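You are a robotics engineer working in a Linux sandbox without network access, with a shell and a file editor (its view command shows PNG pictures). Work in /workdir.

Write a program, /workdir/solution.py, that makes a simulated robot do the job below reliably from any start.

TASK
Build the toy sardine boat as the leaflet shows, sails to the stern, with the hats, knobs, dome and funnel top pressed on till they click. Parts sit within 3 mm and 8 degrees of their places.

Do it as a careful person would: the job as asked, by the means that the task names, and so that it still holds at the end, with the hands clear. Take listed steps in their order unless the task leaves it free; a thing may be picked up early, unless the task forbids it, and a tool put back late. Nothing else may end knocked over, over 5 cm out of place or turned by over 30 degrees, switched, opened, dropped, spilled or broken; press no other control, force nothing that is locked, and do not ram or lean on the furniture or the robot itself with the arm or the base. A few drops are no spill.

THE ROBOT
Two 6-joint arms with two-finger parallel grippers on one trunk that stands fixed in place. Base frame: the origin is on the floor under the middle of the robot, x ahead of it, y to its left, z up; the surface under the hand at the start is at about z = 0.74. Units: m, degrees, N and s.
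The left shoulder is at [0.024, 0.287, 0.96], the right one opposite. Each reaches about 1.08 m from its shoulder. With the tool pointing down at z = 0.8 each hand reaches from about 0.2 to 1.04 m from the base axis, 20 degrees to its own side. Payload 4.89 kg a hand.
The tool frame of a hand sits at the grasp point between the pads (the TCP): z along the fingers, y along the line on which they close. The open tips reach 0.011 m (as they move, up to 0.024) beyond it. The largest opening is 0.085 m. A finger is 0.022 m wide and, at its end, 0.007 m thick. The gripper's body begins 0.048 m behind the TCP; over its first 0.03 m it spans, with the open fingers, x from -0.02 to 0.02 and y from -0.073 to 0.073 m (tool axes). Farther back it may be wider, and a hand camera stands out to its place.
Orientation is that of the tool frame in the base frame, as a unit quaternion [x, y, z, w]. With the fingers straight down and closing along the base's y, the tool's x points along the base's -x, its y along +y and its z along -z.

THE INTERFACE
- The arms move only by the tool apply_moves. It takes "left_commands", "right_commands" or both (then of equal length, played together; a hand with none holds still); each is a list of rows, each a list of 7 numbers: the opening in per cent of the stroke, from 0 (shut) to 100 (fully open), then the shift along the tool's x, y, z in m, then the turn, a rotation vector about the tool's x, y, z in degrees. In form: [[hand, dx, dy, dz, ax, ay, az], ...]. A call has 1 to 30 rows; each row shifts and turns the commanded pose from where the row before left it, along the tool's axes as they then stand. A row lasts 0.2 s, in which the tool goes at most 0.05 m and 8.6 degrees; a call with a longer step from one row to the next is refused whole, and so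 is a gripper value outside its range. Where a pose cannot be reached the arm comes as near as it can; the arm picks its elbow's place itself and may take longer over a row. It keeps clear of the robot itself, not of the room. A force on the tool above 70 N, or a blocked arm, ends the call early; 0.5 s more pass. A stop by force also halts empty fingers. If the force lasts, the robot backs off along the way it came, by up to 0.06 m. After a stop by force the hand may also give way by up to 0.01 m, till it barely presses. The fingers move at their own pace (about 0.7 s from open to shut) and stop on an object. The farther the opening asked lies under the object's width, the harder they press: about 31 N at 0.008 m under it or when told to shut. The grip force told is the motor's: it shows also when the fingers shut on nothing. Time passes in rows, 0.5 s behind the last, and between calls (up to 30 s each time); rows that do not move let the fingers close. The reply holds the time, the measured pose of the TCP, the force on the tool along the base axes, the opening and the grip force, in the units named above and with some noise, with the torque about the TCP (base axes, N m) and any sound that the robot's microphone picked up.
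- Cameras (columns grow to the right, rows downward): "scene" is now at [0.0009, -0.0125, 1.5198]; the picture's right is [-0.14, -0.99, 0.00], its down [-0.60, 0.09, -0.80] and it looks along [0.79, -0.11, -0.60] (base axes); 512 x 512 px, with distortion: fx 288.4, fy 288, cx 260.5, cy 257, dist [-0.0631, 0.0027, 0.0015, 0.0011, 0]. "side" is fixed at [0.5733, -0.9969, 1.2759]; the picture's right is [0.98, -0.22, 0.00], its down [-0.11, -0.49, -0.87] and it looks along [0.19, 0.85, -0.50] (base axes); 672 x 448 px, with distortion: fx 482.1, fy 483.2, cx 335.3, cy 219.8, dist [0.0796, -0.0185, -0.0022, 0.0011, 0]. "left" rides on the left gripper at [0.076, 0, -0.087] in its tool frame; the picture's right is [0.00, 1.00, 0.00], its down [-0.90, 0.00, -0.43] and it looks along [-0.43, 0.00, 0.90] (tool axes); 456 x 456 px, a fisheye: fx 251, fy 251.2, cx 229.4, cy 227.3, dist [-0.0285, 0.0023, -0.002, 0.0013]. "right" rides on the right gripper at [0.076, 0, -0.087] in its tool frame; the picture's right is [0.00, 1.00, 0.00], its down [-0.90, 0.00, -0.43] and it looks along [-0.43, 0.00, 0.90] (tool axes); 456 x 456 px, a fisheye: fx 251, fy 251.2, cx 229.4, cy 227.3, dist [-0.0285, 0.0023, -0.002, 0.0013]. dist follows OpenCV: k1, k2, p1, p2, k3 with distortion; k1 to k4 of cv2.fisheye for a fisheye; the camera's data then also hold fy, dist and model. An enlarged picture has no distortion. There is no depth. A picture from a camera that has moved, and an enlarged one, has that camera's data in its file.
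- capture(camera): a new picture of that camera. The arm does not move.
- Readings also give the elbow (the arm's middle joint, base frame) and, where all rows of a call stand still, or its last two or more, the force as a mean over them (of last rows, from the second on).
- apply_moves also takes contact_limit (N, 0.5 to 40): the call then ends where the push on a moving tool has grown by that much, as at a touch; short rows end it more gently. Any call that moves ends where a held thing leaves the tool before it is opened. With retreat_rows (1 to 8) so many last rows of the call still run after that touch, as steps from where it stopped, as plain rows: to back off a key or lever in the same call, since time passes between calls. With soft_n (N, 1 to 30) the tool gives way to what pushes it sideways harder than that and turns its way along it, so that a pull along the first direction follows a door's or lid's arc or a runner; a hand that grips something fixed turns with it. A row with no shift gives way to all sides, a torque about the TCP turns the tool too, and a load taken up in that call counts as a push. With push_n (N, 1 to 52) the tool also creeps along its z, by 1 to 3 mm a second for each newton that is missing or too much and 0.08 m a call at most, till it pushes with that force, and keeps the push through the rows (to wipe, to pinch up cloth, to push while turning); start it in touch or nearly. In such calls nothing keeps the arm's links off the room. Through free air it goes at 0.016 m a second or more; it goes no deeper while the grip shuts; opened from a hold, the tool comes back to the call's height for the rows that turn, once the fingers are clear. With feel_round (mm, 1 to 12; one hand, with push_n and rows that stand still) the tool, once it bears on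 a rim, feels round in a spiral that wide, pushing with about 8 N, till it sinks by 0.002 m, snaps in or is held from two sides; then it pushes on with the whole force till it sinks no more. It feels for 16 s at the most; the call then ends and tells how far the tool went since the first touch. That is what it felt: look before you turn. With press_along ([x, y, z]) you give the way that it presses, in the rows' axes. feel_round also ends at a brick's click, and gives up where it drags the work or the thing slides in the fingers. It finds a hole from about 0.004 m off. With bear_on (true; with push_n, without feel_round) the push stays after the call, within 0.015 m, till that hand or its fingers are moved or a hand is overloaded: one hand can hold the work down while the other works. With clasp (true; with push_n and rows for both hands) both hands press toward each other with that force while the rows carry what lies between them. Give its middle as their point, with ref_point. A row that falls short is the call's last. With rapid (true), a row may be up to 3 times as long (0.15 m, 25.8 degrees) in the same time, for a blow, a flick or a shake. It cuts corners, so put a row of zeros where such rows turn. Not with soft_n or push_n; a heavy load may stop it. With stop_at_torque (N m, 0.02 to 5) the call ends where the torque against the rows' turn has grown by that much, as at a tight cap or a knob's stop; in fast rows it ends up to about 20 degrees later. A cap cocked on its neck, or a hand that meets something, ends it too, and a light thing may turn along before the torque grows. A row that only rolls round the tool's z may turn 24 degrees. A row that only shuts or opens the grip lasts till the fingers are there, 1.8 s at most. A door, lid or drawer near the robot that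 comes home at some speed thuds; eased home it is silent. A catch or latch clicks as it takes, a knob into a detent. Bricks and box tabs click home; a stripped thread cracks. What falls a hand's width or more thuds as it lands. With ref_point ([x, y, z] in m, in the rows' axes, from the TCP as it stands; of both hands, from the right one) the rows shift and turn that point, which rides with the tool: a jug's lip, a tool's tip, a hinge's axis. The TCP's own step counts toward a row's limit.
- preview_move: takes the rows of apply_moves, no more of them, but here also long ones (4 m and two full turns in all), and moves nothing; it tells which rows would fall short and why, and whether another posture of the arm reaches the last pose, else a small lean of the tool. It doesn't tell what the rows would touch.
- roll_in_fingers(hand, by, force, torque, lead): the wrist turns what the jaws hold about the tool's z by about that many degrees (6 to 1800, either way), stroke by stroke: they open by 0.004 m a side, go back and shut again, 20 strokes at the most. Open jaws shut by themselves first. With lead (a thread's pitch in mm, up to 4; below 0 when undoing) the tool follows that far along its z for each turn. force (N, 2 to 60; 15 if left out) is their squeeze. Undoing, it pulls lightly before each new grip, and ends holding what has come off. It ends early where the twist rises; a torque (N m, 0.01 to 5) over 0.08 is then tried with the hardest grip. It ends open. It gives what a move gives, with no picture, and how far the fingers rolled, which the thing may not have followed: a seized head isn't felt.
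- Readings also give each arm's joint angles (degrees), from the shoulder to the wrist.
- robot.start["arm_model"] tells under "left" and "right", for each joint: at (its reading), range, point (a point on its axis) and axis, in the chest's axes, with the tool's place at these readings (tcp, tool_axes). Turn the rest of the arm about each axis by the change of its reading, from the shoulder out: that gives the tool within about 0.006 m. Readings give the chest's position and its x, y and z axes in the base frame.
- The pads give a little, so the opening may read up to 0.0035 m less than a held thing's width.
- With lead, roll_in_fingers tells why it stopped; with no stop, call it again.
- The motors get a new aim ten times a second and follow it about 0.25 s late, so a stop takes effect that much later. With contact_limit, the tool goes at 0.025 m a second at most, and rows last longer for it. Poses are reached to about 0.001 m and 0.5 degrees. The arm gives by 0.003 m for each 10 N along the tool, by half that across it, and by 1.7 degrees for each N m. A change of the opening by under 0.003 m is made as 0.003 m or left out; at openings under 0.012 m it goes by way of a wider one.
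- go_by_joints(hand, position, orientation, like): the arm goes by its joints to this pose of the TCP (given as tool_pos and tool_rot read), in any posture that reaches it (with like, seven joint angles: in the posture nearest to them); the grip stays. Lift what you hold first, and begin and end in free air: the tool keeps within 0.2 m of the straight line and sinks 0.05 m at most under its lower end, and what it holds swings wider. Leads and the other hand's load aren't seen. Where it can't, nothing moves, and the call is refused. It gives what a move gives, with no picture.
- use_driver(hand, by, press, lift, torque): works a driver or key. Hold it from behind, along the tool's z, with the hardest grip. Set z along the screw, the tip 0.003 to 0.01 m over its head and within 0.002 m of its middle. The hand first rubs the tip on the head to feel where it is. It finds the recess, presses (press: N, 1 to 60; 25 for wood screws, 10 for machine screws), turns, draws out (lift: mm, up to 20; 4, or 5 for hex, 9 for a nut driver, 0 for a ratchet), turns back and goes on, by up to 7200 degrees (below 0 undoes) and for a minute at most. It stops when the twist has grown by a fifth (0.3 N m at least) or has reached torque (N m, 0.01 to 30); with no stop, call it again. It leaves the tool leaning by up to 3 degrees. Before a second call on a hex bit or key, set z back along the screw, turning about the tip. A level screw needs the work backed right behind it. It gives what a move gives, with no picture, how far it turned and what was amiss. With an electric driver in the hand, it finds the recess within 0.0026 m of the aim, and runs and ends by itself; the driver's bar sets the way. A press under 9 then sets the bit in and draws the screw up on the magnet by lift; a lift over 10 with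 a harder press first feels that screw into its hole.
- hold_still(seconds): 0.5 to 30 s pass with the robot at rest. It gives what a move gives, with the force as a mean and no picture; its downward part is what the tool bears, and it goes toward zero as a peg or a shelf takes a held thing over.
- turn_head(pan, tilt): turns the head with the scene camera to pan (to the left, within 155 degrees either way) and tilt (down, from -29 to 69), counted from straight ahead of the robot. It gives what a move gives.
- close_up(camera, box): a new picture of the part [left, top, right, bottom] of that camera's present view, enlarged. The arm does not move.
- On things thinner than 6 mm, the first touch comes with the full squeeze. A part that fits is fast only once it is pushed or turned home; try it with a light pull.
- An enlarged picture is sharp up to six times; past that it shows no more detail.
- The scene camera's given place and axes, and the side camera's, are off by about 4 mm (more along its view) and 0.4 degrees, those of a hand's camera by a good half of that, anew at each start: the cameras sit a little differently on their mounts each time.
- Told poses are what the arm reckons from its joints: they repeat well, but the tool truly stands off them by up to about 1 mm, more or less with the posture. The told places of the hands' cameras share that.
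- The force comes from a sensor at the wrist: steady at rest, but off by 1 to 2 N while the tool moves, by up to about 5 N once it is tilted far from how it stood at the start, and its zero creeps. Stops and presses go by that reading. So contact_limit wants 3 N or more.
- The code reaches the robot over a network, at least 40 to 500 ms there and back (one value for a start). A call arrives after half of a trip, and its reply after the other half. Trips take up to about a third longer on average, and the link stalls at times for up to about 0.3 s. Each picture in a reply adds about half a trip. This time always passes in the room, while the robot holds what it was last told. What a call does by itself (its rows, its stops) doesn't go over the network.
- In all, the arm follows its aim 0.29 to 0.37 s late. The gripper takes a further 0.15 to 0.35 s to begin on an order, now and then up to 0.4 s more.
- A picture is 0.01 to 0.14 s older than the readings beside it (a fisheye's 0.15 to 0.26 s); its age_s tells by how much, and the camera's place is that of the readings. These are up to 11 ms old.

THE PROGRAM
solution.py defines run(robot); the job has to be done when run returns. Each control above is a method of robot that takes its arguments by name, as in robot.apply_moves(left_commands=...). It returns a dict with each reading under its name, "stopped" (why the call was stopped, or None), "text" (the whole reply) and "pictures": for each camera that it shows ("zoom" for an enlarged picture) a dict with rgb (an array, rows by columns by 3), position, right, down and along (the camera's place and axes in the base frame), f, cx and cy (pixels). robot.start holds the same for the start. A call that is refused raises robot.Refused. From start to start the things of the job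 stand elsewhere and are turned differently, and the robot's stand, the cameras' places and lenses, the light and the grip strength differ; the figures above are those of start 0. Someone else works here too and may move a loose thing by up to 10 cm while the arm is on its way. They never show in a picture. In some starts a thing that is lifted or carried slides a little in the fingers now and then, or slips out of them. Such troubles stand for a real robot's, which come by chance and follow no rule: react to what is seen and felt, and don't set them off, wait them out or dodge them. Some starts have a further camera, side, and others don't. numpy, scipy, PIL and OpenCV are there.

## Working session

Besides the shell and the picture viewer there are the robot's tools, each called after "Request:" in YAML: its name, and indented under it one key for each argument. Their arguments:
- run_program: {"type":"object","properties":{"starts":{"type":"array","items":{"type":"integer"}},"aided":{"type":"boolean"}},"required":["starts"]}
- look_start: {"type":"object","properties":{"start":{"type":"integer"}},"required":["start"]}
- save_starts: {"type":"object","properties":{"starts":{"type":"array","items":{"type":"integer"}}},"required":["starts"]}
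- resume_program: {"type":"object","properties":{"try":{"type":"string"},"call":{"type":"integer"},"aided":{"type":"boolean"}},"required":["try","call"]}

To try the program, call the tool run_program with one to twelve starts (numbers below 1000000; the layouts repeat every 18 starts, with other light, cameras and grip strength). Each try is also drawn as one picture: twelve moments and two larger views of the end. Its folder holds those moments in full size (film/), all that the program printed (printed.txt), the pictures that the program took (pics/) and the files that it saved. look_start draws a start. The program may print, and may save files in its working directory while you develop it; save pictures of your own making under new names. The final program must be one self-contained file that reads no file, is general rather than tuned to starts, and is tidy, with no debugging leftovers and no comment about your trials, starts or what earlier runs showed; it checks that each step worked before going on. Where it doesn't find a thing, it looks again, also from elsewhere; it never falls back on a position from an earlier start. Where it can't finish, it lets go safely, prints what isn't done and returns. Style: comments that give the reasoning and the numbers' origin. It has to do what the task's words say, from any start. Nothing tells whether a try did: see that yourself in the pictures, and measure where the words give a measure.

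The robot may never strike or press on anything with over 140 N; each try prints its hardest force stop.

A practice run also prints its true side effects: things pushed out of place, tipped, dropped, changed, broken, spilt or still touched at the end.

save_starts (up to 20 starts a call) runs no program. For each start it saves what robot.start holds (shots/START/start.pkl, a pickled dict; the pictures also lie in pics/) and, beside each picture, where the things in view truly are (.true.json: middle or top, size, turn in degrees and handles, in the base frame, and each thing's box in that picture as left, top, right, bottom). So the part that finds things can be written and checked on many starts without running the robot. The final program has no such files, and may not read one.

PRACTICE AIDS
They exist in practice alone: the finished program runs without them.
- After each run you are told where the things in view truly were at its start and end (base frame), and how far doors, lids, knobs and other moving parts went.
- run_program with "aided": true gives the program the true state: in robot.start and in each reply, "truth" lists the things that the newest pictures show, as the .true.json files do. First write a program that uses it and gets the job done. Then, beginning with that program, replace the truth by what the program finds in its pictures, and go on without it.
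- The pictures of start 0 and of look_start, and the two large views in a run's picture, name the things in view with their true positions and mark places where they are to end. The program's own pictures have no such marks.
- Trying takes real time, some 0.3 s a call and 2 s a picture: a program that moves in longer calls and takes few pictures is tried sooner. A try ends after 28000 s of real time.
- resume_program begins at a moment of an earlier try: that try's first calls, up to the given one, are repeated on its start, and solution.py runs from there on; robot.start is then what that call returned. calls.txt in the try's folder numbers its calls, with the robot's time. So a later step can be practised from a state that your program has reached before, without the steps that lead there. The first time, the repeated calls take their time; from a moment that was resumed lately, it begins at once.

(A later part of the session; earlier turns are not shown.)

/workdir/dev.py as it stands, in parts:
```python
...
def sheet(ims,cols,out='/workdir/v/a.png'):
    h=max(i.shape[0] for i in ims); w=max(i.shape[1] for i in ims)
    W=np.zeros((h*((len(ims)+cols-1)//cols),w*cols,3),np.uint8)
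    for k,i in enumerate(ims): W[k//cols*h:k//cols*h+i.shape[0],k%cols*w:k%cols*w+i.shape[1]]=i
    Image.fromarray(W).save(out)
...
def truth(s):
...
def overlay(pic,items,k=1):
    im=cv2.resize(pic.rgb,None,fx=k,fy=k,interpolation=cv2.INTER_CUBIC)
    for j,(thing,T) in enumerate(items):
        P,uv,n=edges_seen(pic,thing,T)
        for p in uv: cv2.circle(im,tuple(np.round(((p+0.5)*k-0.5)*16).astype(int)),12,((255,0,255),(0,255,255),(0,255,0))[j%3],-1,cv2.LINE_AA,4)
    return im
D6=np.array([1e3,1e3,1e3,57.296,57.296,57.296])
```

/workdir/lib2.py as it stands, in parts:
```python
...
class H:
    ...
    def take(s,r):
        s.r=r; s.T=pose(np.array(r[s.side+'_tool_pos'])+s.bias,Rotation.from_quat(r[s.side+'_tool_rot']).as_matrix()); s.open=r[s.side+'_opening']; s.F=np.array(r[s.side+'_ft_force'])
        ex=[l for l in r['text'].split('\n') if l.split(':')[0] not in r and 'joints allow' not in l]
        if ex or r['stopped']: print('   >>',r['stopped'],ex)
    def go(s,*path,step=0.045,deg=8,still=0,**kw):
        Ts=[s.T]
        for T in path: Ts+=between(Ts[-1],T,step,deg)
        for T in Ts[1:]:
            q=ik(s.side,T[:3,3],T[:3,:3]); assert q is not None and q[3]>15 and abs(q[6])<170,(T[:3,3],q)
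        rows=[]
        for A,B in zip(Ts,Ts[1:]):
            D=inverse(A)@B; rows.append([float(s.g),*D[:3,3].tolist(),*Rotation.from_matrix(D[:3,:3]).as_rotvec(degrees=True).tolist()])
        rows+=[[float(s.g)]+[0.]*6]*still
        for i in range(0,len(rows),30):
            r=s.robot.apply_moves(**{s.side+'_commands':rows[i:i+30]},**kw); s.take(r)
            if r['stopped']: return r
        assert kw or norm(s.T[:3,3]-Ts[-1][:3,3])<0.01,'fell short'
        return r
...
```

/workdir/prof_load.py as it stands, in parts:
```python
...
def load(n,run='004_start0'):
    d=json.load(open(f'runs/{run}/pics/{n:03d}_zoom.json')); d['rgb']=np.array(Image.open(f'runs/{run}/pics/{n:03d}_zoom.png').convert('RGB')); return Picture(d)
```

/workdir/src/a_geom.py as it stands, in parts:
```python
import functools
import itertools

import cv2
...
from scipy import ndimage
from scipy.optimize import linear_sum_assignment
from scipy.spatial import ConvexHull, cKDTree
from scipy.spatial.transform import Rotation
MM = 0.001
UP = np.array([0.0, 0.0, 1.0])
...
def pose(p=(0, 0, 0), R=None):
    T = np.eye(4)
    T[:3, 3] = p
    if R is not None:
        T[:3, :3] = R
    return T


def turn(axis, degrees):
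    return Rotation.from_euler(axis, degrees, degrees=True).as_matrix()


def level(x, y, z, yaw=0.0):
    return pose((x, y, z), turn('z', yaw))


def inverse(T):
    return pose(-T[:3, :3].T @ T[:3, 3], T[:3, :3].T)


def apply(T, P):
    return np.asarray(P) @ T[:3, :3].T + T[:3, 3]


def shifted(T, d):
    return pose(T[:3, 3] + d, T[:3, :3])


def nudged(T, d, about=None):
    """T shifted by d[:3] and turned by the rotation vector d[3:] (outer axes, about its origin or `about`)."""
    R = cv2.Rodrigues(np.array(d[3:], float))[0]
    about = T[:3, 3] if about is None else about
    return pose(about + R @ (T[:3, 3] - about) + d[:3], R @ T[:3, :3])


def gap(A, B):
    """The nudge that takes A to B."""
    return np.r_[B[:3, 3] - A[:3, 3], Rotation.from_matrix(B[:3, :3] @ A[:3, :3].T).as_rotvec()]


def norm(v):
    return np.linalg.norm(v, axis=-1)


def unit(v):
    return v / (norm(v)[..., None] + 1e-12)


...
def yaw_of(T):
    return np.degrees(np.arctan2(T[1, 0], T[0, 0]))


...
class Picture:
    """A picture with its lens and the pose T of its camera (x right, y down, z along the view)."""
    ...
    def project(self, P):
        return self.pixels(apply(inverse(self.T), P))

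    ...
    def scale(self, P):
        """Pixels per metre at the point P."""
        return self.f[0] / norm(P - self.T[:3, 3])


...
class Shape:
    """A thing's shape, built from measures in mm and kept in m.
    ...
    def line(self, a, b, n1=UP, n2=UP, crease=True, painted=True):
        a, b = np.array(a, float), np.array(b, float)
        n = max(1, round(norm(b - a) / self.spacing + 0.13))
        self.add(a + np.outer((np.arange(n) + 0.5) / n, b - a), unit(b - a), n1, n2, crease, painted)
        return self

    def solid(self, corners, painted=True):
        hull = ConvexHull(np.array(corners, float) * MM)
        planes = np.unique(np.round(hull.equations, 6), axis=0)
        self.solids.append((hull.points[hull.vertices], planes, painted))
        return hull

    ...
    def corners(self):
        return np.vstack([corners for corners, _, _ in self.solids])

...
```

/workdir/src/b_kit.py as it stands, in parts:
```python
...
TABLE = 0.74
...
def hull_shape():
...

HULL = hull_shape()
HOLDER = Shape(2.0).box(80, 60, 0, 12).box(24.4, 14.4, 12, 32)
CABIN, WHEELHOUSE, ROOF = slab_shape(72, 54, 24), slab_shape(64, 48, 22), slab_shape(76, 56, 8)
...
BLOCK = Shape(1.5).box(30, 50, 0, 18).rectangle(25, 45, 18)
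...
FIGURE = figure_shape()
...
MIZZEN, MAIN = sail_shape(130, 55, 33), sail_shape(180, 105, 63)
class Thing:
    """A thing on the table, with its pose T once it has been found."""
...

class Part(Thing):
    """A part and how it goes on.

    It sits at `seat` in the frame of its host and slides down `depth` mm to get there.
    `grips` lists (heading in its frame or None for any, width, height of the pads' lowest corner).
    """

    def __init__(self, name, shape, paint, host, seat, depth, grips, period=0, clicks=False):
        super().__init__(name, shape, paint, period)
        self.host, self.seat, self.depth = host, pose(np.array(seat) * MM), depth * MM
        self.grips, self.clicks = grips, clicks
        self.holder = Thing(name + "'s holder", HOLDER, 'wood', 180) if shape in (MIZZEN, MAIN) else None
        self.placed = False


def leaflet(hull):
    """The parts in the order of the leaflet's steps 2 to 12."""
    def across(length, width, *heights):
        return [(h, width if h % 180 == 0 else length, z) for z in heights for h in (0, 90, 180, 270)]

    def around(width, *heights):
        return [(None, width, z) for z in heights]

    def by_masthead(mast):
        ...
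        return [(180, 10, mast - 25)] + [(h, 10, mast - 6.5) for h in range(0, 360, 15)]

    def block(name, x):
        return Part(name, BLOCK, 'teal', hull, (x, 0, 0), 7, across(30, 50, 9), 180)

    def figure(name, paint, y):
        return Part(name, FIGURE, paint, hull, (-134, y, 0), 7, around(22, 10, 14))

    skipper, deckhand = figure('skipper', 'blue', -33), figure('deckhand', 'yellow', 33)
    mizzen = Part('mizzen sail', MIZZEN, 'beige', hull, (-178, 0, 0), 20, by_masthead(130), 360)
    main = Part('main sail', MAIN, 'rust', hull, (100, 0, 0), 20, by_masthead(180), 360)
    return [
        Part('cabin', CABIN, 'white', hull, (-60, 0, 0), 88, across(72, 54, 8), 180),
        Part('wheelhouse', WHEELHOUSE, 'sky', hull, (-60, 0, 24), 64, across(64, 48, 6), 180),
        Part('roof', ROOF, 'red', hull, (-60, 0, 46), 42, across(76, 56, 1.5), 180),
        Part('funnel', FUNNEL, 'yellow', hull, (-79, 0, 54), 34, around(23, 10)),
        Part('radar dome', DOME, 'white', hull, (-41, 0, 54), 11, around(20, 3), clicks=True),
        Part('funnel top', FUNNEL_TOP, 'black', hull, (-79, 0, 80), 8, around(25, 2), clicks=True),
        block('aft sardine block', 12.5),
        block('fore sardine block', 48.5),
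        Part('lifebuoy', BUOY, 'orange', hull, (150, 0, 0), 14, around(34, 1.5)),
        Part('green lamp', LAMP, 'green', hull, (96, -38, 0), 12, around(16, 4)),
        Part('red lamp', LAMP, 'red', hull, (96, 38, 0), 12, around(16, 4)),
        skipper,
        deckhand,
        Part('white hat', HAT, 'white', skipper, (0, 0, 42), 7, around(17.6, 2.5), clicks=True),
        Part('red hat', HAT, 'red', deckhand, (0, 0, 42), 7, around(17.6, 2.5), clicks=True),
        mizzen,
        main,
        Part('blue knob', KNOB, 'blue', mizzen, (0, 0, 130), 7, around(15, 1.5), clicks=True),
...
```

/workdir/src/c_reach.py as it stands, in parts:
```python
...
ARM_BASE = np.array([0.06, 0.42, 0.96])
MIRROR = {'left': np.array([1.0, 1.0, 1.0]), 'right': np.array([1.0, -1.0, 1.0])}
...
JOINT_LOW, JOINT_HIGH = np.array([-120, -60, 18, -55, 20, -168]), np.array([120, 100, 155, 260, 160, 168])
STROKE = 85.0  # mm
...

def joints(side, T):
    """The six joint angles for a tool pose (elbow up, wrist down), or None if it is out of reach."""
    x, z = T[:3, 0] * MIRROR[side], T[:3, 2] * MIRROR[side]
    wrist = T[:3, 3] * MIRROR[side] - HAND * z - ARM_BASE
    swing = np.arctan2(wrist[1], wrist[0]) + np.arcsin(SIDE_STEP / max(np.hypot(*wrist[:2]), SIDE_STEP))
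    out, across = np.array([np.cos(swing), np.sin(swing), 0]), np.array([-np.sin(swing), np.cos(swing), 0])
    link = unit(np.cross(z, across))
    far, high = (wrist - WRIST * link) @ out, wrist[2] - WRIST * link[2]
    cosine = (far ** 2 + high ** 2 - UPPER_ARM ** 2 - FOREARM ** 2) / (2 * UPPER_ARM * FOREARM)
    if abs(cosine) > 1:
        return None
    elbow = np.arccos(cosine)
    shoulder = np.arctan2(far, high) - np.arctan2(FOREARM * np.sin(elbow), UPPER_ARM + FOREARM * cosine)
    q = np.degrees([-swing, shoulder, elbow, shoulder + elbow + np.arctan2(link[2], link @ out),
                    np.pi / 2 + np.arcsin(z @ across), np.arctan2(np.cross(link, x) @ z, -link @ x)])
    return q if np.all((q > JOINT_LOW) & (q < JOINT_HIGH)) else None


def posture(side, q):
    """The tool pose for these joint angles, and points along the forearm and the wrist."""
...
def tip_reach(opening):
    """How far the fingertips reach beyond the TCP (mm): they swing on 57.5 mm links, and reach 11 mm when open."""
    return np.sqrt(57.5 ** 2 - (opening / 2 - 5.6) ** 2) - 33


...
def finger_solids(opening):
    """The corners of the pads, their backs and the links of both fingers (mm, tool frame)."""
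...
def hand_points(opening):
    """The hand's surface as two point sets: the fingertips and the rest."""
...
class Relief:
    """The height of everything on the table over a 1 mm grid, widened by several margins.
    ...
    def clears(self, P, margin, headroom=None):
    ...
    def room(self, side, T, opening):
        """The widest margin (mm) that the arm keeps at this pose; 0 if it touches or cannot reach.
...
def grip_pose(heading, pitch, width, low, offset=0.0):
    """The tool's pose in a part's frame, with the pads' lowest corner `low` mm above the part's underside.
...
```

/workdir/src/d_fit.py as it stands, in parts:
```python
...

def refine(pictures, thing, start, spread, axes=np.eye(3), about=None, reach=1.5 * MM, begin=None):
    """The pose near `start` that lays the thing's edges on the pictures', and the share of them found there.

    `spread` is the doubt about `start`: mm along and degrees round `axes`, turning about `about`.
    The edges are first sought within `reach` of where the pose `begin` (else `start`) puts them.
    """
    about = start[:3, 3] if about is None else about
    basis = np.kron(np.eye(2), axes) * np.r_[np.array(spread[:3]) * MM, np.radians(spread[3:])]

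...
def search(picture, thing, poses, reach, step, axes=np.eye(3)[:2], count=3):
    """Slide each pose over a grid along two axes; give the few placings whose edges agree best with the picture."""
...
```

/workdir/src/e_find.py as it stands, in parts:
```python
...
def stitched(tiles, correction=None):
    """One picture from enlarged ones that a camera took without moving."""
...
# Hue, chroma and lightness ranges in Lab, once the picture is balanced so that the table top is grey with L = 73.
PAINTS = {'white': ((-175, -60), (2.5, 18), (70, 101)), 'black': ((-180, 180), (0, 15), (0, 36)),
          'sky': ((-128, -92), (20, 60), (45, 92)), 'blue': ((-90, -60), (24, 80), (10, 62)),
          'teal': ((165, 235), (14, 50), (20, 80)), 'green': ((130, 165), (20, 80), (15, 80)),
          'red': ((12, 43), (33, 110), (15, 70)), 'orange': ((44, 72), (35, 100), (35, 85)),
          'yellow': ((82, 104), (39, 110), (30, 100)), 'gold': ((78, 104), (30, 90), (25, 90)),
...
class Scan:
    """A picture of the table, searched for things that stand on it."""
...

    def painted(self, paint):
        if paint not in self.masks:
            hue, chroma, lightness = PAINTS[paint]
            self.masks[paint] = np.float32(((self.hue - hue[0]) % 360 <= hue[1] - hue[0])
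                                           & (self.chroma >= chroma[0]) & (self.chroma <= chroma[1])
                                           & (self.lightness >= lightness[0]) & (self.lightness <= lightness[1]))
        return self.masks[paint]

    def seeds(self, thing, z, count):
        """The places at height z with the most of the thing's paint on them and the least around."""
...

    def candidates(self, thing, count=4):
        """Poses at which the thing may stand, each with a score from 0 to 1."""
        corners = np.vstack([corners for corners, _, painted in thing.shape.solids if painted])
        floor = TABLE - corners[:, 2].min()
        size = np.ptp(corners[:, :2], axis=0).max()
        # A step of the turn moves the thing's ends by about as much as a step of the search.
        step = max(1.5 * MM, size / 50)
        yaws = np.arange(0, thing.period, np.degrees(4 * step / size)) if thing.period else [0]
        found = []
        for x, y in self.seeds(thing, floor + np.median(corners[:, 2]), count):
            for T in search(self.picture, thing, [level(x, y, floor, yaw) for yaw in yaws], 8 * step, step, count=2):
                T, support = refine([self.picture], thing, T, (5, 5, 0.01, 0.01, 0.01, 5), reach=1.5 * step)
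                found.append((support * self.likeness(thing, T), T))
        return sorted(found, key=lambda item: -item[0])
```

```bash
cd /workdir; python3 - <<'E'
p='src/b_kit.py'; s=open(p).read()
s=s.replace('''HULL = hull_shape()
''','''def leaflet_shape():
    # An A3 board that leans back by 30 degrees; cut into strips, so that its height is known along the slope.
    shape, slope = Shape(6.0), np.array([0.5, 0, 0.866])
    ring = [(0, y, 0) + s * slope for y, s in ((-210, 0), (210, 0), (210, 300), (-210, 300))]
    for a, b in zip(ring, ring[1:] + ring[:1]):
        shape.line(a, b)
    for low in range(0, 300, 30):
        shape.solid([(x, y, 0) + s * slope for x in (0, 8) for y in (-210, 210) for s in (low, low + 30)])
    return shape


HULL, LEAFLET = hull_shape(), leaflet_shape()
''')
s=s.replace("def leaflet(hull):","def kit(hull):")
open(p,'w').write(s)
p='dev.py'; s=open(p).read(); s=s.replace('leaflet(hull)','kit(hull)'); open(p,'w').write(s)
p='src/e_find.py'; s=open(p).read()
s=s.replace("'white': ((-175, -60), (2.5, 18), (70, 101))","'white': ((-180, 180), (0, 17), (55, 101))")
s=s.replace('''                                           & (self.lightness >= lightness[0]) & (self.lightness <= lightness[1]))
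''','''                                           & (self.lightness >= lightness[0]) & (self.lightness <= lightness[1]))
            if paint == 'white':
                self.masks[paint] *= self.brightness() > 1.12  # the planks' light streaks reach about 1.1
''')
s=s.replace('''    def painted(self, paint):''','''    def brightness(self):
        """The blue channel, in which the warm table is darkest, over its level in the 150 mm around."""
        blue = cv2.GaussianBlur(np.float32(self.picture.rgb[..., 2]), (0, 0), 1)
        shrink = 1 / (8 * MM * self.picture.scale(np.r_[self.grid.mean(axis=(0, 1)), TABLE]))
        around = ndimage.percentile_filter(cv2.resize(blue, None, None, shrink, shrink, cv2.INTER_AREA), 70, 19)
        return blue / (cv2.resize(around, blue.shape[::-1]) + 1)

    def painted(self, paint):''')
s=s.replace("def candidates(self, thing, count=4):","def candidates(self, thing, count=6):")
s=s.replace('''            for T in search(self.picture, thing, [level(x, y, floor, yaw) for yaw in yaws], 8 * step, step, count=2):
''','''            poses = [level(x, y, floor, yaw) for yaw in yaws]
            for T in search(self.picture, thing, poses, max(12 * MM, size / 3), step, count=2):
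''')
open(p,'w').write(s)
E
cat > t2.py <<'E'
exec(open('dev.py').read())
import collections
q=np.array([10,20,70,100,80,30.]); T,_=posture('right',q); print(joints('right',T))
S=collections.defaultdict(list); ims=[]
for s in range(180,189):
    L=pickle.load(open(f'runs/014_start{s}/log.pkl','rb'))
    pic=stitched([l['pic'] for l in L if l['name']=='tile']); wide=Picture([l['pic'] for l in L if l['name']=='wide'][0])
    hull,parts=truth(s); t0=time.time()
    sc=Scan(pic,(0.6,-0.75),(1.1,0.85)); c=sc.candidates(hull,1); print(s,'hull',[(round(float(a),2),(gap(hull.T,T)*D6)[[0,1,5]].round().tolist()) for a,T in c],round(time.time()-t0,1),end=' ')
    hull.T=c[0][1]; lf=Thing('leaflet',LEAFLET,None)
    c=[refine([wide],lf,T,(10,10,.01,.01,.01,3),reach=10*MM) for T in search(wide,lf,[level(1.1,hull.T[1,3],TABLE,y) for y in range(-24,25,4)],0.25,0.008)]
    print([(round(float(a),2),T[:2,3].round(2).tolist(),round(yaw_of(T))) for T,a in c],round(time.time()-t0,1))
    lf.T=max(c,key=lambda c:c[1])[0]
    pic.screens=[(hull,hull.T),(lf,lf.T)]
    sc=Scan(pic,(0.6,hull.T[1,3]-.62),(1.1,hull.T[1,3]+.62))
    for p in parts:
        if p.paint not in('white','black','orange'): continue
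        c=sc.candidates(p)
        ref=[q.T for q in parts if q.shape is p.shape and q.paint==p.paint and q.T is not None] or [c[0][1]]
        ok=[a for a,T in c if min(norm(T[:2,3]-R[:2,3]) for R in ref)<0.018]; bad=[a for a,T in c if min(norm(T[:2,3]-R[:2,3]) for R in ref)>=0.018]
        S[p.name].append((max(ok,default=0),max(bad,default=0)))
for k,v in S.items(): print(f'{k:20s}',np.array(v)[:,0],np.array(v)[:,1])
E
time python3 t2.py
```

```text
[ 10.  20.  70. 100.  80.  30.]
180 hull [(0.67, [9.0, -3.0, 0.0]), (0.67, [9.0, -3.0, 0.0])] 1.7 [(0.76, [1.09, 0.02], 8), (0.76, [1.09, 0.02], 7), (0.71, [1.12, 0.01], 5)] 2.4
181 hull [(0.82, [5.0, 9.0, -0.0]), (0.82, [5.0, 9.0, -0.0])] 1.5 [(0.93, [1.09, -0.07], -9), (0.94, [1.09, -0.07], -9), (0.94, [1.09, -0.07], -10)] 2.2
182 hull [(0.8, [3.0, -6.0, 0.0]), (0.8, [3.0, -6.0, 0.0])] 1.5 [(0.88, [1.08, 0.1], 2), (0.9, [1.08, 0.1], 2), (0.85, [1.08, 0.1], 2)] 2.1
183 hull [(0.87, [-8.0, 5.0, 0.0]), (0.87, [-8.0, 5.0, 0.0])] 1.5 [(0.92, [1.07, 0.02], -10), (0.91, [1.07, 0.02], -10), (0.9, [1.07, 0.02], -9)] 2.1
184 hull [(0.71, [6.0, 2.0, 0.0]), (0.71, [6.0, 2.0, 0.0])] 1.5 [(0.96, [1.01, 0.01], 5), (0.95, [1.01, 0.01], 6), (0.96, [1.01, 0.01], 5)] 2.1
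185 hull [(0.85, [-1.0, -6.0, -0.0]), (0.85, [-1.0, -6.0, -0.0])] 1.5 [(0.94, [1.12, 0.0], -9), (0.93, [1.12, 0.0], -9), (0.94, [1.12, 0.0], -9)] 2.1
186 hull [(0.85, [-0.0, -0.0, 0.0]), (0.84, [-0.0, -0.0, 0.0])] 1.5 [(0.95, [1.1, 0.01], -14), (0.94, [1.1, 0.01], -14), (0.95, [1.1, 0.01], -14)] 2.1
187 hull [(0.65, [-9.0, 8.0, -0.0]), (0.51, [-4.0, 8.0, 2.0])] 1.4 [(0.96, [1.08, 0.1], 10), (0.96, [1.08, 0.1], 10), (0.96, [1.08, 0.1], 10)] 2.0
188 hull [(0.83, [-2.0, -5.0, 0.0]), (0.83, [-2.0, -5.0, 0.0])] 1.4 [(0.95, [1.1, 0.2], 3), (0.95, [1.1, 0.2], 3), (0.94, [1.1, 0.2], 3)] 2.0
cabin                [0.98 0.93 0.8  0.87 0.82 0.88 0.93 0.82 0.87] [0.1  0.09 0.04 0.17 0.15 0.21 0.14 0.1  0.15]
radar dome           [0.66 0.73 0.7  0.77 0.6  0.74 0.74 0.65 0.64] [0.4  0.43 0.48 0.4  0.35 0.42 0.45 0.46 0.43]
funnel top           [0.99 0.96 0.98 0.98 0.99 0.95 0.97 0.97 0.98] [0.46 0.58 0.51 0.36 0.12 0.14 0.41 0.51 0.29]
lifebuoy             [0.83 0.79 0.7  0.8  0.82 0.61 0.82 0.25 0.81] [0.   0.14 0.   0.   0.09 0.   0.14 0.   0.  ]
white hat            [0.9  0.84 0.84 0.85 0.83 0.39 0.83 0.8  0.86] [0.45 0.37 0.41 0.46 0.46 0.14 0.33 0.42 0.37]
real	0m55.241s
user	0m57.021s
sys	0m0.977s
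```

```bash
cd /workdir; python3 - <<'E'
p='src/a_geom.py'; s=open(p).read()
s=s.replace("import functools\nimport itertools\n","import collections\nimport functools\nimport heapq\nimport itertools\n")
s=s.replace("from scipy.optimize import linear_sum_assignment\n","").replace("ConvexHull, cKDTree","ConvexHull")
s=s.replace('''def nudged(''','''def raised(T, height):
    return shifted(T, height * UP)


def nudged(''')
s=s.replace('''def norm(v):''','''def straight(A, B, step, degrees=7.0):
    """The poses on the straight way from A to B, at most `step` and `degrees` apart."""
    d = gap(A, B)
    n = int(max(norm(d[:3]) / step, np.degrees(norm(d[3:])) / degrees)) + 1
    return [nudged(A, d * (i + 1) / n) for i in range(n)]


def norm(v):''')
open(p,'w').write(s)
p='src/e_find.py'; s=open(p).read()
s=s.replace("'orange': ((44, 72), (35, 100), (35, 85))","'orange': ((42, 75), (26, 100), (35, 90))")
open(p,'w').write(s)
p='src/b_kit.py'; s=open(p).read()
old=s[s.index("class Part(Thing):"):s.index("    skipper, deckhand =")]
new='''# A way to hold a part: the tool's heading in the part's frame, the width between the pads, the height
# of their lowest corner, their offset along the heading, and how far above its seat the part is let go.
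Grip = collections.namedtuple('Grip', 'cost heading width low offset drop', defaults=(0, 0))
# Where a part can go: at `seat` in the frame of its host, sliding down by `depth` to get there.
Place = collections.namedtuple('Place', 'host seat depth')


class Part(Thing):
    def __init__(self, name, shape, paint, host, seat, depth, grips, period=0, clicks=False):
        super().__init__(name, shape, paint, period)
        self.place = Place(host, pose(np.array(seat) * MM), depth * MM)
        self.grips, self.clicks = grips, clicks
        self.holder = Thing(name + "'s holder", HOLDER, 'wood', 180) if shape in (MIZZEN, MAIN) else None
        self.placed = False


def kit(hull):
    """The parts in the order of the leaflet's steps 2 to 12."""
    def across(length, width, *heights):
        return [Grip(k + abs(offset) / 10, heading, span, z, offset) for k, z in enumerate(heights)
                for heading, span, other in ((0, width, length), (90, length, width))
                for offset in (0, 11 - other / 2)]

    def around(width, *heights):
        return [Grip(k, 0, width, z) for k, z in enumerate(heights)]

    def by_masthead(mast):
        # The cloth starts 8 mm under the masthead; the pads can go lower only if they lie along it.
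        return [Grip(0, 180, 10, mast - 25)] + [Grip(1, h, 10, mast - 6.5) for h in range(0, 360, 15)]

    def block(name, x):
        # No finger fits between the blocks. Held by its top 4.5 mm, the second one enters the
        # tray by 2 mm before the fingertips reach the first, and slides down the rest by itself.
        return Part(name, BLOCK, 'teal', hull, (x, 0, 0), 7, across(30, 50, 9) + [Grip(3, 90, 30, 13.5, 0, 6)], 180)

    def figure(name, paint, y):
        return Part(name, FIGURE, paint, hull, (-134, y, 0), 7, around(22, 10, 14))

'''
s=s.replace(old,new).replace("around(23, 10)","around(23, 10, 17)").replace("around(20, 3)","around(20, 3, 6)").replace("around(16, 4)","around(16, 4, 8)")
open(p,'w').write(s)
E
cat > src/f_plan.py <<'E'


# ---------------------------------------------------------------------------
# Planning grips and routes
# ---------------------------------------------------------------------------

PLAY, RELEASE = 10, 5  # mm by which the jaws are wider than a part when they come to it and when they leave it
HOVER = 10 * MM  # a part waits this far above its peg or socket while the camera checks the two
PITCHES = (0, -15, 15, -25, 25, -35, 35, -45, 45, 55)
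CRAMPED = {16: 0, 8: 0.3, 4: 1.2, 2: 4}  # the cost of each margin, in the units of a grip's cost
Transfer = collections.namedtuple('Transfer', 'cost side grip pick put hold')


def headroom(part, grip):
    """How far above its grip the hand looks at a part: the fingertips stay 15 mm over it."""
    return part.shape.corners()[:, 2].max() + (15 - grip.low) * MM


@functools.cache
def holds(shape, grip):
    """The tool's poses in a part's frame for this grip, by pitch, at which only the pads touch the part."""
    part = Thing('', shape, None)
    part.T = level(0.8, 0, TABLE + 0.1)
    own, (tips, rest) = Relief([part]), hand_points(round(grip.width + RELEASE))
    poses = {pitch: grip_pose(grip.heading, pitch, grip.width, grip.low, grip.offset) for pitch in PITCHES}
    return {pitch: G for pitch, G in poses.items()
            if own.clears(apply(part.T @ G, tips), 1, 0.5) and own.clears(apply(part.T @ G, rest), 1, 2)}


def best_stance(relief, side, part, T, G, opening, lift):
    """The cheapest of the tool poses that hold a part at T alike, as (cost, pose), or None."""
    best = None
    for yaw in range(0, 360, part.period or 15):
        tool = T @ level(0, 0, 0, yaw) @ G
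        q = joints(side, raised(tool, lift))
        if q is None:
            continue
        # A stretched elbow, a flat wrist and a wound-up roll leave little scope for corrections.
        cost = np.exp((JOINT_LOW[2] - q[2]) / 8) + ((q[4] - 90) / 70) ** 4 + 0.6 * (q[5] / 168) ** 2
        if best is None or cost < best[0]:
            margin = relief.room(side, tool, min(STROKE, opening))
            if margin and (best is None or cost + CRAMPED[margin] < best[0]):
                best = cost + CRAMPED[margin], tool
    return best


def transfers(part, start, goal, depth, relief):
    """Yield the ways to take a part from start to goal in one grip, the cheapest first."""
    tries = sorted((grip.cost + abs(pitch) / 18 + max(0, pitch - 30) / 20, grip, pitch)
                   for grip in part.grips for pitch in holds(part.shape, grip))
    found, order = [], itertools.count()
    for cost, grip, pitch in tries:
        while found and found[0][0] < cost + 0.5:
            yield heapq.heappop(found)[2]
        G = holds(part.shape, grip)[pitch]
        for side in MIRROR:
            put = best_stance(relief, side, part, raised(goal, grip.drop * MM), G, grip.width + RELEASE, depth + HOVER)
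            pick = put and best_stance(relief, side, part, start, G, grip.width + PLAY, headroom(part, grip))
            if pick:
                total = cost + pick[0] + put[0]
                heapq.heappush(found, (total, next(order), Transfer(total, side, grip, pick[1], put[1], inverse(G))))
    while found:
        yield heapq.heappop(found)[2]


def blend(side, A, B):
    """The joint angles on the way from A to B when all joints turn evenly, about 12 mm or 2.5 degrees apart."""
    a, b = joints(side, A, 3), joints(side, B, 3)
    return np.linspace(a, b, int(max(norm(B[:3, 3] - A[:3, 3]) / 0.012, np.abs(b - a).max() / 2.5)) + 2)


def route(relief, side, A, B, opening, load=np.zeros((0, 3))):
    """The corner poses of a short free way from A to B, or None. The way straight up from both is taken as free.

    `load` holds points of what the hand carries, in the tool frame.
    """
    points = np.vstack([P[::2] for P in hand_points(round(opening))] + [load])

    def free(P, Q, margin):
        angles = blend(side, P, Q)
        for i in np.argsort(np.arange(len(angles)) % 4, kind='stable'):
            T, arm = posture(side, angles[i])
            if not (relief.clears(apply(T, points), margin) and relief.clears(arm, 65)):
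                return False
        return True

    def exits(T, margin):
        """Ways out: up as far as needed or as the arm can, then maybe up and back toward the shoulder."""
        back = unit((ARM_BASE * MIRROR[side] - T[:3, 3]) * (1, 1, 0))
        ways = []
        for height in (0, 0.01, 0.02, 0.04, 0.06, 0.09, 0.12, 0.16, 0.2, 0.25, 0.3):
            top = raised(T, height)
            if joints(side, top, 3) is None:
                break
            for away, up in ((0, 0), (0.06, 0.04), (0.12, 0.1), (0.2, 0.05)):
                out = shifted(top, away * back + up * UP)
                if joints(side, out, 3) is not None and free(top, out, margin):
                    ways.append((height + 1.5 * away + up, top, out))
        return ways

    for margin in (16, 8, 4, 2):
        pairs = itertools.product(exits(A, margin), exits(B, margin))
        for a, b in sorted(pairs, key=lambda pair: pair[0][0] + pair[1][0]):
            if free(a[2], b[2], margin):
                return [a[1], a[2], b[2], b[1], B]
    return None
E
python3 - <<'E'
p='/workdir/src/c_reach.py'; s=open(p).read()
s=s.replace('''def joints(side, T):
    """The six joint angles for a tool pose (elbow up, wrist down), or None if it is out of reach."""''','''def joints(side, T, leeway=0):
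    """The six joint angles for a tool pose (elbow up, wrist down), or None if it is out of reach."""''')
s=s.replace("(q > JOINT_LOW) & (q < JOINT_HIGH)","(q > JOINT_LOW - leeway) & (q < JOINT_HIGH + leeway)")
open(p,'w').write(s)
E
cat > feas2.py <<'E'
exec(open('dev.py').read())
t=time.time()
for s in map(int,sys.argv[1:]):
    hull,parts=truth(s); out=[]
    for p in parts:
        others=[hull]+[o for o in parts if o.T is not None and o is not p]+[o.holder for o in parts if o.holder]
        seat=p.place.host.T@p.place.seat; R=Relief(others); T0=p.T; p.T=seat
        if T0 is None: T0=level(.7,hull.T[1,3],.9)
        x=next(transfers(p,T0,seat,p.place.depth,R),None)
        if x:
            pitch=np.degrees(np.arcsin(x.pick[2,0]))
            r=route(R,x.side,raised(x.pick,headroom(p,x.grip)),raised(x.put,p.place.depth+HOVER),x.grip.width,apply(x.hold,p.shape.edges[::7,:3]))
        out.append(p.name.split()[0][:4]+':'+(f'{x.side[0]}{-pitch:.0f}/{x.cost:.0f}'+('' if r else 'NOROUTE') if x else 'NONE'))
    print(s,' '.join(out),round(time.time()-t),flush=True)
E
(python3 feas2.py 0 1 2 3 4 5 6 7 8 > o1.txt &  python3 feas2.py 9 10 11 12 13 14 15 16 17 > o2.txt; wait); cat o1.txt o2.txt
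```

```text
0 cabi:l35/3 whee:r-0/0 roof:l25/2 funn:l-45/9 rada:r-0/0 funn:r-0/0 aft:r-0/0 fore:r-0/0 life:l15/1 gree:r15/1 red:r-0/0 skip:r-0/0 deck:r-0/0 whit:r-0/0 red:r-0/0 mizz:r35/3 main:r15/2 blue:r-0/0 gold:r15/1 6
1 cabi:l35/3 whee:l25/2 roof:r15/1 funn:l15/2 rada:r15/2 funn:l15/1 aft:r-25/2 fore:r-15/2 life:r-0/1 gree:r-0/0 red:NONE skip:r15/1 deck:r-45/6 whit:l-0/1 red:l15/2 mizz:l-15/2 main:r15/2 blue:l15/1 gold:r15/1 11
2 cabi:l15/1 whee:l15/2 roof:l-0/0 funn:l-0/1 rada:l-0/0 funn:l-0/1 aft:NONE fore:l-0/0 life:l-0/0 gree:l-0/0 red:l-0/0 skip:l15/2 deck:l-35/4 whit:l15/1 red:l-0/0 mizz:l25/2 main:l15/1 blue:l15/1 gold:l-0/1 15
3 cabi:l25/3 whee:l15/2 roof:l-0/1 funn:l-0/1 rada:l15/1 funn:l-0/1 aft:NONE fore:r15/2 life:r-0/0 gree:r-0/0 red:r15/1 skip:l-0/0 deck:l-45/4 whit:l-0/0 red:l-0/1 mizz:l-0/0 main:r25/2 blue:l-0/0 gold:r15/1 19
4 cabi:r25/3 whee:l15/2 roof:l15/1 funn:l15/1 rada:r15/1 funn:l15/1 aft:r-0/1 fore:r-0/1 life:r-0/0 gree:r-0/0 red:r-0/1 skip:r25/2 deck:NONE whit:l-0/0 red:l15/1 mizz:l-0/0 main:r15/1 blue:l-0/1 gold:r-0/1 24
5 cabi:l35/3 whee:l25/2 roof:l15/1 funn:l15/1 rada:l15/1 funn:l15/1 aft:NONE fore:r15/5 life:r15/1 gree:r15/1 red:l35/3 skip:l-0/0 deck:l25/2 whit:l-0/0 red:l15/1 mizz:l15/2 main:r25/3 blue:l15/1 gold:r25/2 28
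6 cabi:l25/3 whee:l25/2 roof:l-0/0 funn:l-0/1 rada:l-0/1 funn:l-0/0 aft:r-35/3 fore:r25/2 life:r-0/0 gree:r-0/0 red:r15/1 skip:l15/1 deck:l-0/1 whit:l-0/0 red:l-0/0 mizz:l-0/0 main:r15/2 blue:l-0/0 gold:r15/1 32
7 cabi:l35/3 whee:l25/2 roof:l15/2 funn:l25/1 rada:l15/2 funn:l15/1 aft:NONE fore:NONE life:l-0/0 gree:l15/1 red:l-0/0 skip:r-45/3 deck:r15/1 whit:r35/3 red:r15/1 mizz:l35/4 main:l55/6 blue:r25/2 gold:l15/1 37
8 cabi:l-15/2 whee:l-0/1 roof:l-0/0 funn:l-0/1 rada:l-0/1 funn:l-0/0 aft:r45/5 fore:l-0/1 life:r-15/1 gree:l-0/0 red:l15/1 skip:l-0/0 deck:l35/3 whit:l-0/0 red:l-0/1 mizz:l-0/0 main:r35/3 blue:l-0/1 gold:l15/1 42
9 cabi:l25/3 whee:l-0/1 roof:l-0/1 funn:l-0/1 rada:l-0/1 funn:l-0/0 aft:NONE fore:r25/5 life:r15/2 gree:r15/1 red:r25/2 skip:l-0/0 deck:l25/2 whit:l-0/0 red:l-0/0 mizz:l-0/1 main:r25/3 blue:l-0/0 gold:r25/2 5
10 cabi:l35/6 whee:l25/2 roof:l15/2 funn:l15/1 rada:r35/3 funn:l15/1 aft:NONE fore:r-35/3 life:r-15/1 gree:r-0/1 red:r35/3 skip:l25/2 deck:NONE whit:l-0/1 red:l25/2 mizz:l15/2 main:r25/3 blue:l15/1 gold:r25/2 9
11 cabi:l25/3 whee:l-35/3 roof:l15/1 funn:l15/1 rada:l-15/1 funn:l-15/1 aft:l-0/1 fore:NONE life:l-0/0 gree:l15/1 red:l-0/0 skip:r15/2 deck:r55/10 whit:l15/2 red:l-0/1 mizz:l15/2 main:l-45/5 blue:r15/1 gold:l15/1 14
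12 cabi:l35/3 whee:l25/3 roof:l25/2 funn:l25/2 rada:r35/4 funn:l25/2 aft:NONE fore:r25/5 life:r15/1 gree:r15/1 red:r25/2 skip:l15/1 deck:NONE whit:l15/1 red:l35/3 mizz:l25/3 main:r25/3 blue:l25/2 gold:r25/2 18
13 cabi:l-15/2 whee:l-0/1 roof:l-0/0 funn:l-0/1 rada:l-0/0 funn:l-0/0 aft:l-0/1 fore:l-15/2 life:r-0/0 gree:r-0/0 red:r15/1 skip:l-0/0 deck:NONE whit:l-0/0 red:l-0/0 mizz:l-0/0 main:r25/2 blue:l-0/0 gold:r15/1 22
14 cabi:l25/3 whee:l15/2 roof:l15/1 funn:l15/1 rada:l15/1 funn:l-15/1 aft:r-0/1 fore:r-0/0 life:r-0/0 gree:r-0/1 red:r25/2 skip:r15/1 deck:r35/5 whit:l-0/0 red:l-0/1 mizz:l-0/0 main:r-0/1 blue:l-0/0 gold:r15/1 26
15 cabi:l35/3 whee:l15/1 roof:l-0/1 funn:l-0/1 rada:l15/1 funn:l-0/0 aft:l-15/2 fore:l-25/2 life:r-15/1 gree:r-0/0 red:r15/2 skip:l-0/0 deck:l35/3 whit:l-0/0 red:l-0/1 mizz:l-0/0 main:r15/2 blue:l-0/0 gold:r15/1 31
16 cabi:l25/3 whee:l-0/1 roof:l-0/0 funn:l-0/1 rada:l-0/1 funn:l-0/0 aft:l-0/2 fore:r15/2 life:r-0/0 gree:r-0/0 red:r15/1 skip:l15/1 deck:l-45/4 whit:l-0/0 red:l-0/0 mizz:l-0/0 main:r25/2 blue:l-0/0 gold:r15/1 35
17 cabi:l15/1 whee:l25/3 roof:l-0/1 funn:l15/1 rada:l-0/1 funn:r-0/0 aft:NONE fore:r-25/2 life:l-0/0 gree:l-0/0 red:l-0/0 skip:r-0/0 deck:r-0/0 whit:r-0/0 red:r-0/0 mizz:l15/2 main:NONE blue:r-0/0 gold:l-0/1 40
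```

```bash
cd /workdir; cat > src/g_arm.py <<'E'


# ---------------------------------------------------------------------------
# An arm with its camera
# ---------------------------------------------------------------------------

MOUNT = pose((0.0758, 0, -0.0869), turn('y', -25.48) @ turn('z', 90))  # the hand camera's told place on the tool
GIVE = np.array([0.15, 0.15, 0.3]) * MM  # how far the tool gives per newton along its axes


class Setback(Exception):
    """A step did not go as it should have."""


def pad_lines(opening):
    """The edges of the two pads that face the hand's camera, in the tool frame."""
    shape, tip, facing = Shape(0.8), tip_reach(opening), unit(np.array([1.0, 0, -1]))
    lines = [((11, 1.49, -34), (11, 1.49, -5)), ((11, 6.59, -34), (11, 6.59, -5)), ((-11, 0, -34), (-11, 0, -5)),
             ((11, 2, -37.45), (11, 6.5, -37.45)), ((10.5, 2, -3.07), (10.5, 6.5, -3.07)), ((-6, 0, 0), (6, 0, 0))]
    for side, ends in itertools.product((-1, 1), lines):
        shape.line(*[(x, side * (opening / 2 + y), tip + z) for x, y, z in ends], facing, facing)
    return Thing('pads', shape, None)


@functools.cache
def fingers(opening):
    shape = Shape()
    for corners in finger_solids(opening) + [PALM]:
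        shape.solid(corners)
    return Thing('fingers', shape, None)


class Arm:
    def __init__(self, robot, side):
        self.robot, self.side = robot, side
        self.bias, self.correction = np.zeros(3), np.eye(4)
        self.read(robot.start)
        self.aimed, self.jaws = self.T, self.opening  # what it was last told
        self.lens = Picture(robot.capture(camera=side)['pictures'][side])
        self.part = self.hold = None  # what it carries, and the pose of that in the tool frame

    def read(self, reply):
        side = self.side
        self.T = pose(reply[side + '_tool_pos'] + self.bias, Rotation.from_quat(reply[side + '_tool_rot']).as_matrix())
        self.opening, self.force = reply[side + '_opening'] / MM, np.array(reply[side + '_ft_force'])
        self.clicked = 'click' in reply['text']

    def follow(self, path, **options):
        """Play a row for each pose of the path; tell why it was stopped, if it was."""
        percent = float(np.clip(self.jaws / STROKE * 100 + 0.5, 0, 100)) if self.jaws else 0.0
        for i in range(0, len(path), 30):
            rows = []
            for T in path[i:i + 30]:
                step, self.aimed = gap(np.eye(4), inverse(self.aimed) @ T), T
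                rows.append([percent, *step[:3].tolist(), *np.degrees(step[3:]).tolist()])
            reply = self.robot.apply_moves(**{self.side + '_commands': rows}, **options)
            self.read(reply)
            if self.part:
                self.part.T = self.T @ self.hold
            if reply['stopped']:
                self.aimed = self.T
                return reply['stopped']
        return None

    def resync(self):
        """In free air the tool stands on the grid point nearest to its aim; any more than that is the aim's drift."""
        off, grid = gap(self.aimed, self.T), np.repeat([0.5 * MM, np.radians(0.25)], 3)
        self.aimed = nudged(self.aimed, off - np.clip(off, -grid, grid))

    def go(self, path):
        stopped = self.follow(path + path[-1:] * 2)
        if stopped or norm(self.T[:3, 3] - path[-1][:3, 3]) > 0.01:
            self.aimed = self.T
            raise Setback(f'the {self.side} arm did not get through ({stopped})')
        self.resync()

    def settle(self, T):
        """Make a short move in free air to the grid point nearest to T."""
        for _ in range(3):
            off = np.abs(gap(self.T, T))
            if off[:3].max() < 0.6 * MM and off[3:].max() < np.radians(0.35):
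                break
            self.go(straight(self.aimed, T, 0.02, 4))

    def travel(self, corners):
        path, last = [], self.aimed
        for T in corners:
            if norm(gap(last, T)) > 1e-6:
                angles = blend(self.side, last, T)
                # The last pose twice: the arm lags, and would otherwise cut the corner.
                path += [posture(self.side, q)[0] for q in angles[:0:-3][::-1]] + [T]
                last = T
        if path:
            self.go(path)

    def set_jaws(self, opening):
        self.jaws = min(STROKE, opening)
        return self.follow([self.aimed] * 2)

    def screens(self, things, T=None):
        T = self.T if T is None else T
        return [(fingers(round(self.opening)), T)] + [(thing, thing.T) for thing in things]

    def view(self, things, T=None):
        """The camera's whole view from a tool pose, to reckon what it would show."""
        self.lens.T = (self.T if T is None else T) @ MOUNT @ self.correction
        self.lens.screens = self.screens(things, T)
        return self.lens

    def close_up(self, points):
        view = self.view([])
        uv = np.clip(view.project(points), 0, view.size)
        half = np.clip(np.ptp(uv, axis=0).max() / 2 + 6, 38, 200)  # 38 px: enlarged six times
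        middle = np.clip((uv.min(axis=0) + uv.max(axis=0)) / 2, half, view.size - half)
        box = np.round(np.r_[middle - half, middle + half]).astype(int).tolist()
        data = self.robot.close_up(camera=self.side, box=box)['pictures']['zoom']
        # The picture tells the tool's pose too, without the readings' steady offset.
        tool = Picture(data).told @ inverse(MOUNT)
        offset = tool[:3, 3] - self.T[:3, 3]
        self.bias, self.aimed, self.T = self.bias + offset, shifted(self.aimed, offset), tool
        return data

    def look(self, points, things):
        picture = Picture(self.close_up(points), self.correction)
        picture.screens = self.screens(things)
        return picture

    def calibrate(self):
        """Find how the camera truly sits on the hand, from where it shows the open pads."""
        pads = pad_lines(self.opening)
        P = pads.shape.edges[:, :3]
        picture = stitched([self.close_up(apply(self.T, P[side * P[:, 1] > 0] * 1.15)) for side in (-1, 1)])
        self.correction, support = mount_error(picture, pads, self.T)
        return support


def mount_error(picture, thing, T, spread=(3, 3, 3, 0.35, 0.35, 0.35), reach=10 * MM):
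    """The correction of a camera's told pose under which it shows the thing at T, and the support for it."""
    axes, eye = picture.T[:3, :3], picture.T[:3, 3]
    sight = unit(T[:3, 3] - eye)
    poses = [shifted(T, k * reach / 4 * sight) for k in range(-3, 4)]
    fits = [refine([picture], thing, T, spread, axes, eye, reach / 10, begin)
            for begin in search(picture, thing, poses, reach, reach / 20, axes.T[:2], count=4)]
    seen, support = max(fits, key=lambda fit: fit[1], default=(T, 0.0))
    return inverse(picture.told) @ T @ inverse(seen) @ picture.T, support
E
cat > t2.py <<'E'
exec(open('dev.py').read())
ims=[]
for s in range(180,189):
    L=pickle.load(open(f'runs/014_start{s}/log.pkl','rb'))
    for k in (0,2):
        t0=time.time(); pic=stitched([L[k]['pic'],L[k+1]['pic']]); pads=pad_lines(L[k]['open']*1000); T=pic.told@inverse(MOUNT)
        X,sup=mount_error(pic,pads,T); print(s,k,gap(np.eye(4),X)*D6,round(sup,2),round(time.time()-t0,1))
        pic.T=pic.told@X
        if s in(180,185): ims.append(cv2.resize(overlay(pic,[(pads,T)]),None,fx=.7,fy=.7))
sheet(ims,2)
E
python3 t2.py
```

```text
180 0 [-3.04 -0.61  0.33  0.15 -0.08 -0.18] 1.0 0.3
180 2 [-0.08  1.48  0.05  0.11 -0.1   0.01] 0.98 0.2
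181 0 [-2.92  1.88 -2.91 -0.    0.06  0.28] 0.98 0.2
181 2 [ 0.52 -0.96  2.03  0.16  0.17 -0.1 ] 1.0 0.2
182 0 [ 1.15  1.42  0.18  0.06  0.09 -0.13] 1.0 0.2
182 2 [0.17 2.14 3.87 0.11 0.2  0.03] 1.0 0.2
183 0 [ 0.81  2.37  4.97  0.06 -0.14 -0.11] 0.97 0.2
183 2 [ 1.17  3.19  2.8   0.2  -0.01  0.21] 0.99 0.2
184 0 [-0.75  0.41 -0.6   0.06  0.13  0.18] 1.0 0.2
184 2 [-0.87  0.41  2.34  0.02  0.05 -0.04] 1.0 0.2
185 0 [ 1.63 -0.55 -0.1  -0.01 -0.01 -0.01] 1.0 0.2
185 2 [ 3.02  1.5   4.86 -0.09 -0.04  0.04] 1.0 0.2
186 0 [ 1.21 -0.78  4.95 -0.01  0.08 -0.23] 1.0 0.2
186 2 [ 1.22 -2.34 -1.35  0.1  -0.15 -0.13] 1.0 0.2
187 0 [-0.39 -0.87  2.09  0.23 -0.02  0.17] 1.0 0.2
187 2 [-1.3   1.42  2.7   0.11  0.09  0.18] 1.0 0.2
188 0 [-1.58 -0.86 -1.16  0.05 -0.13 -0.01] 0.99 0.2
188 2 [-0.11  2.59 -3.53  0.15  0.25  0.05] 0.99 0.2
```

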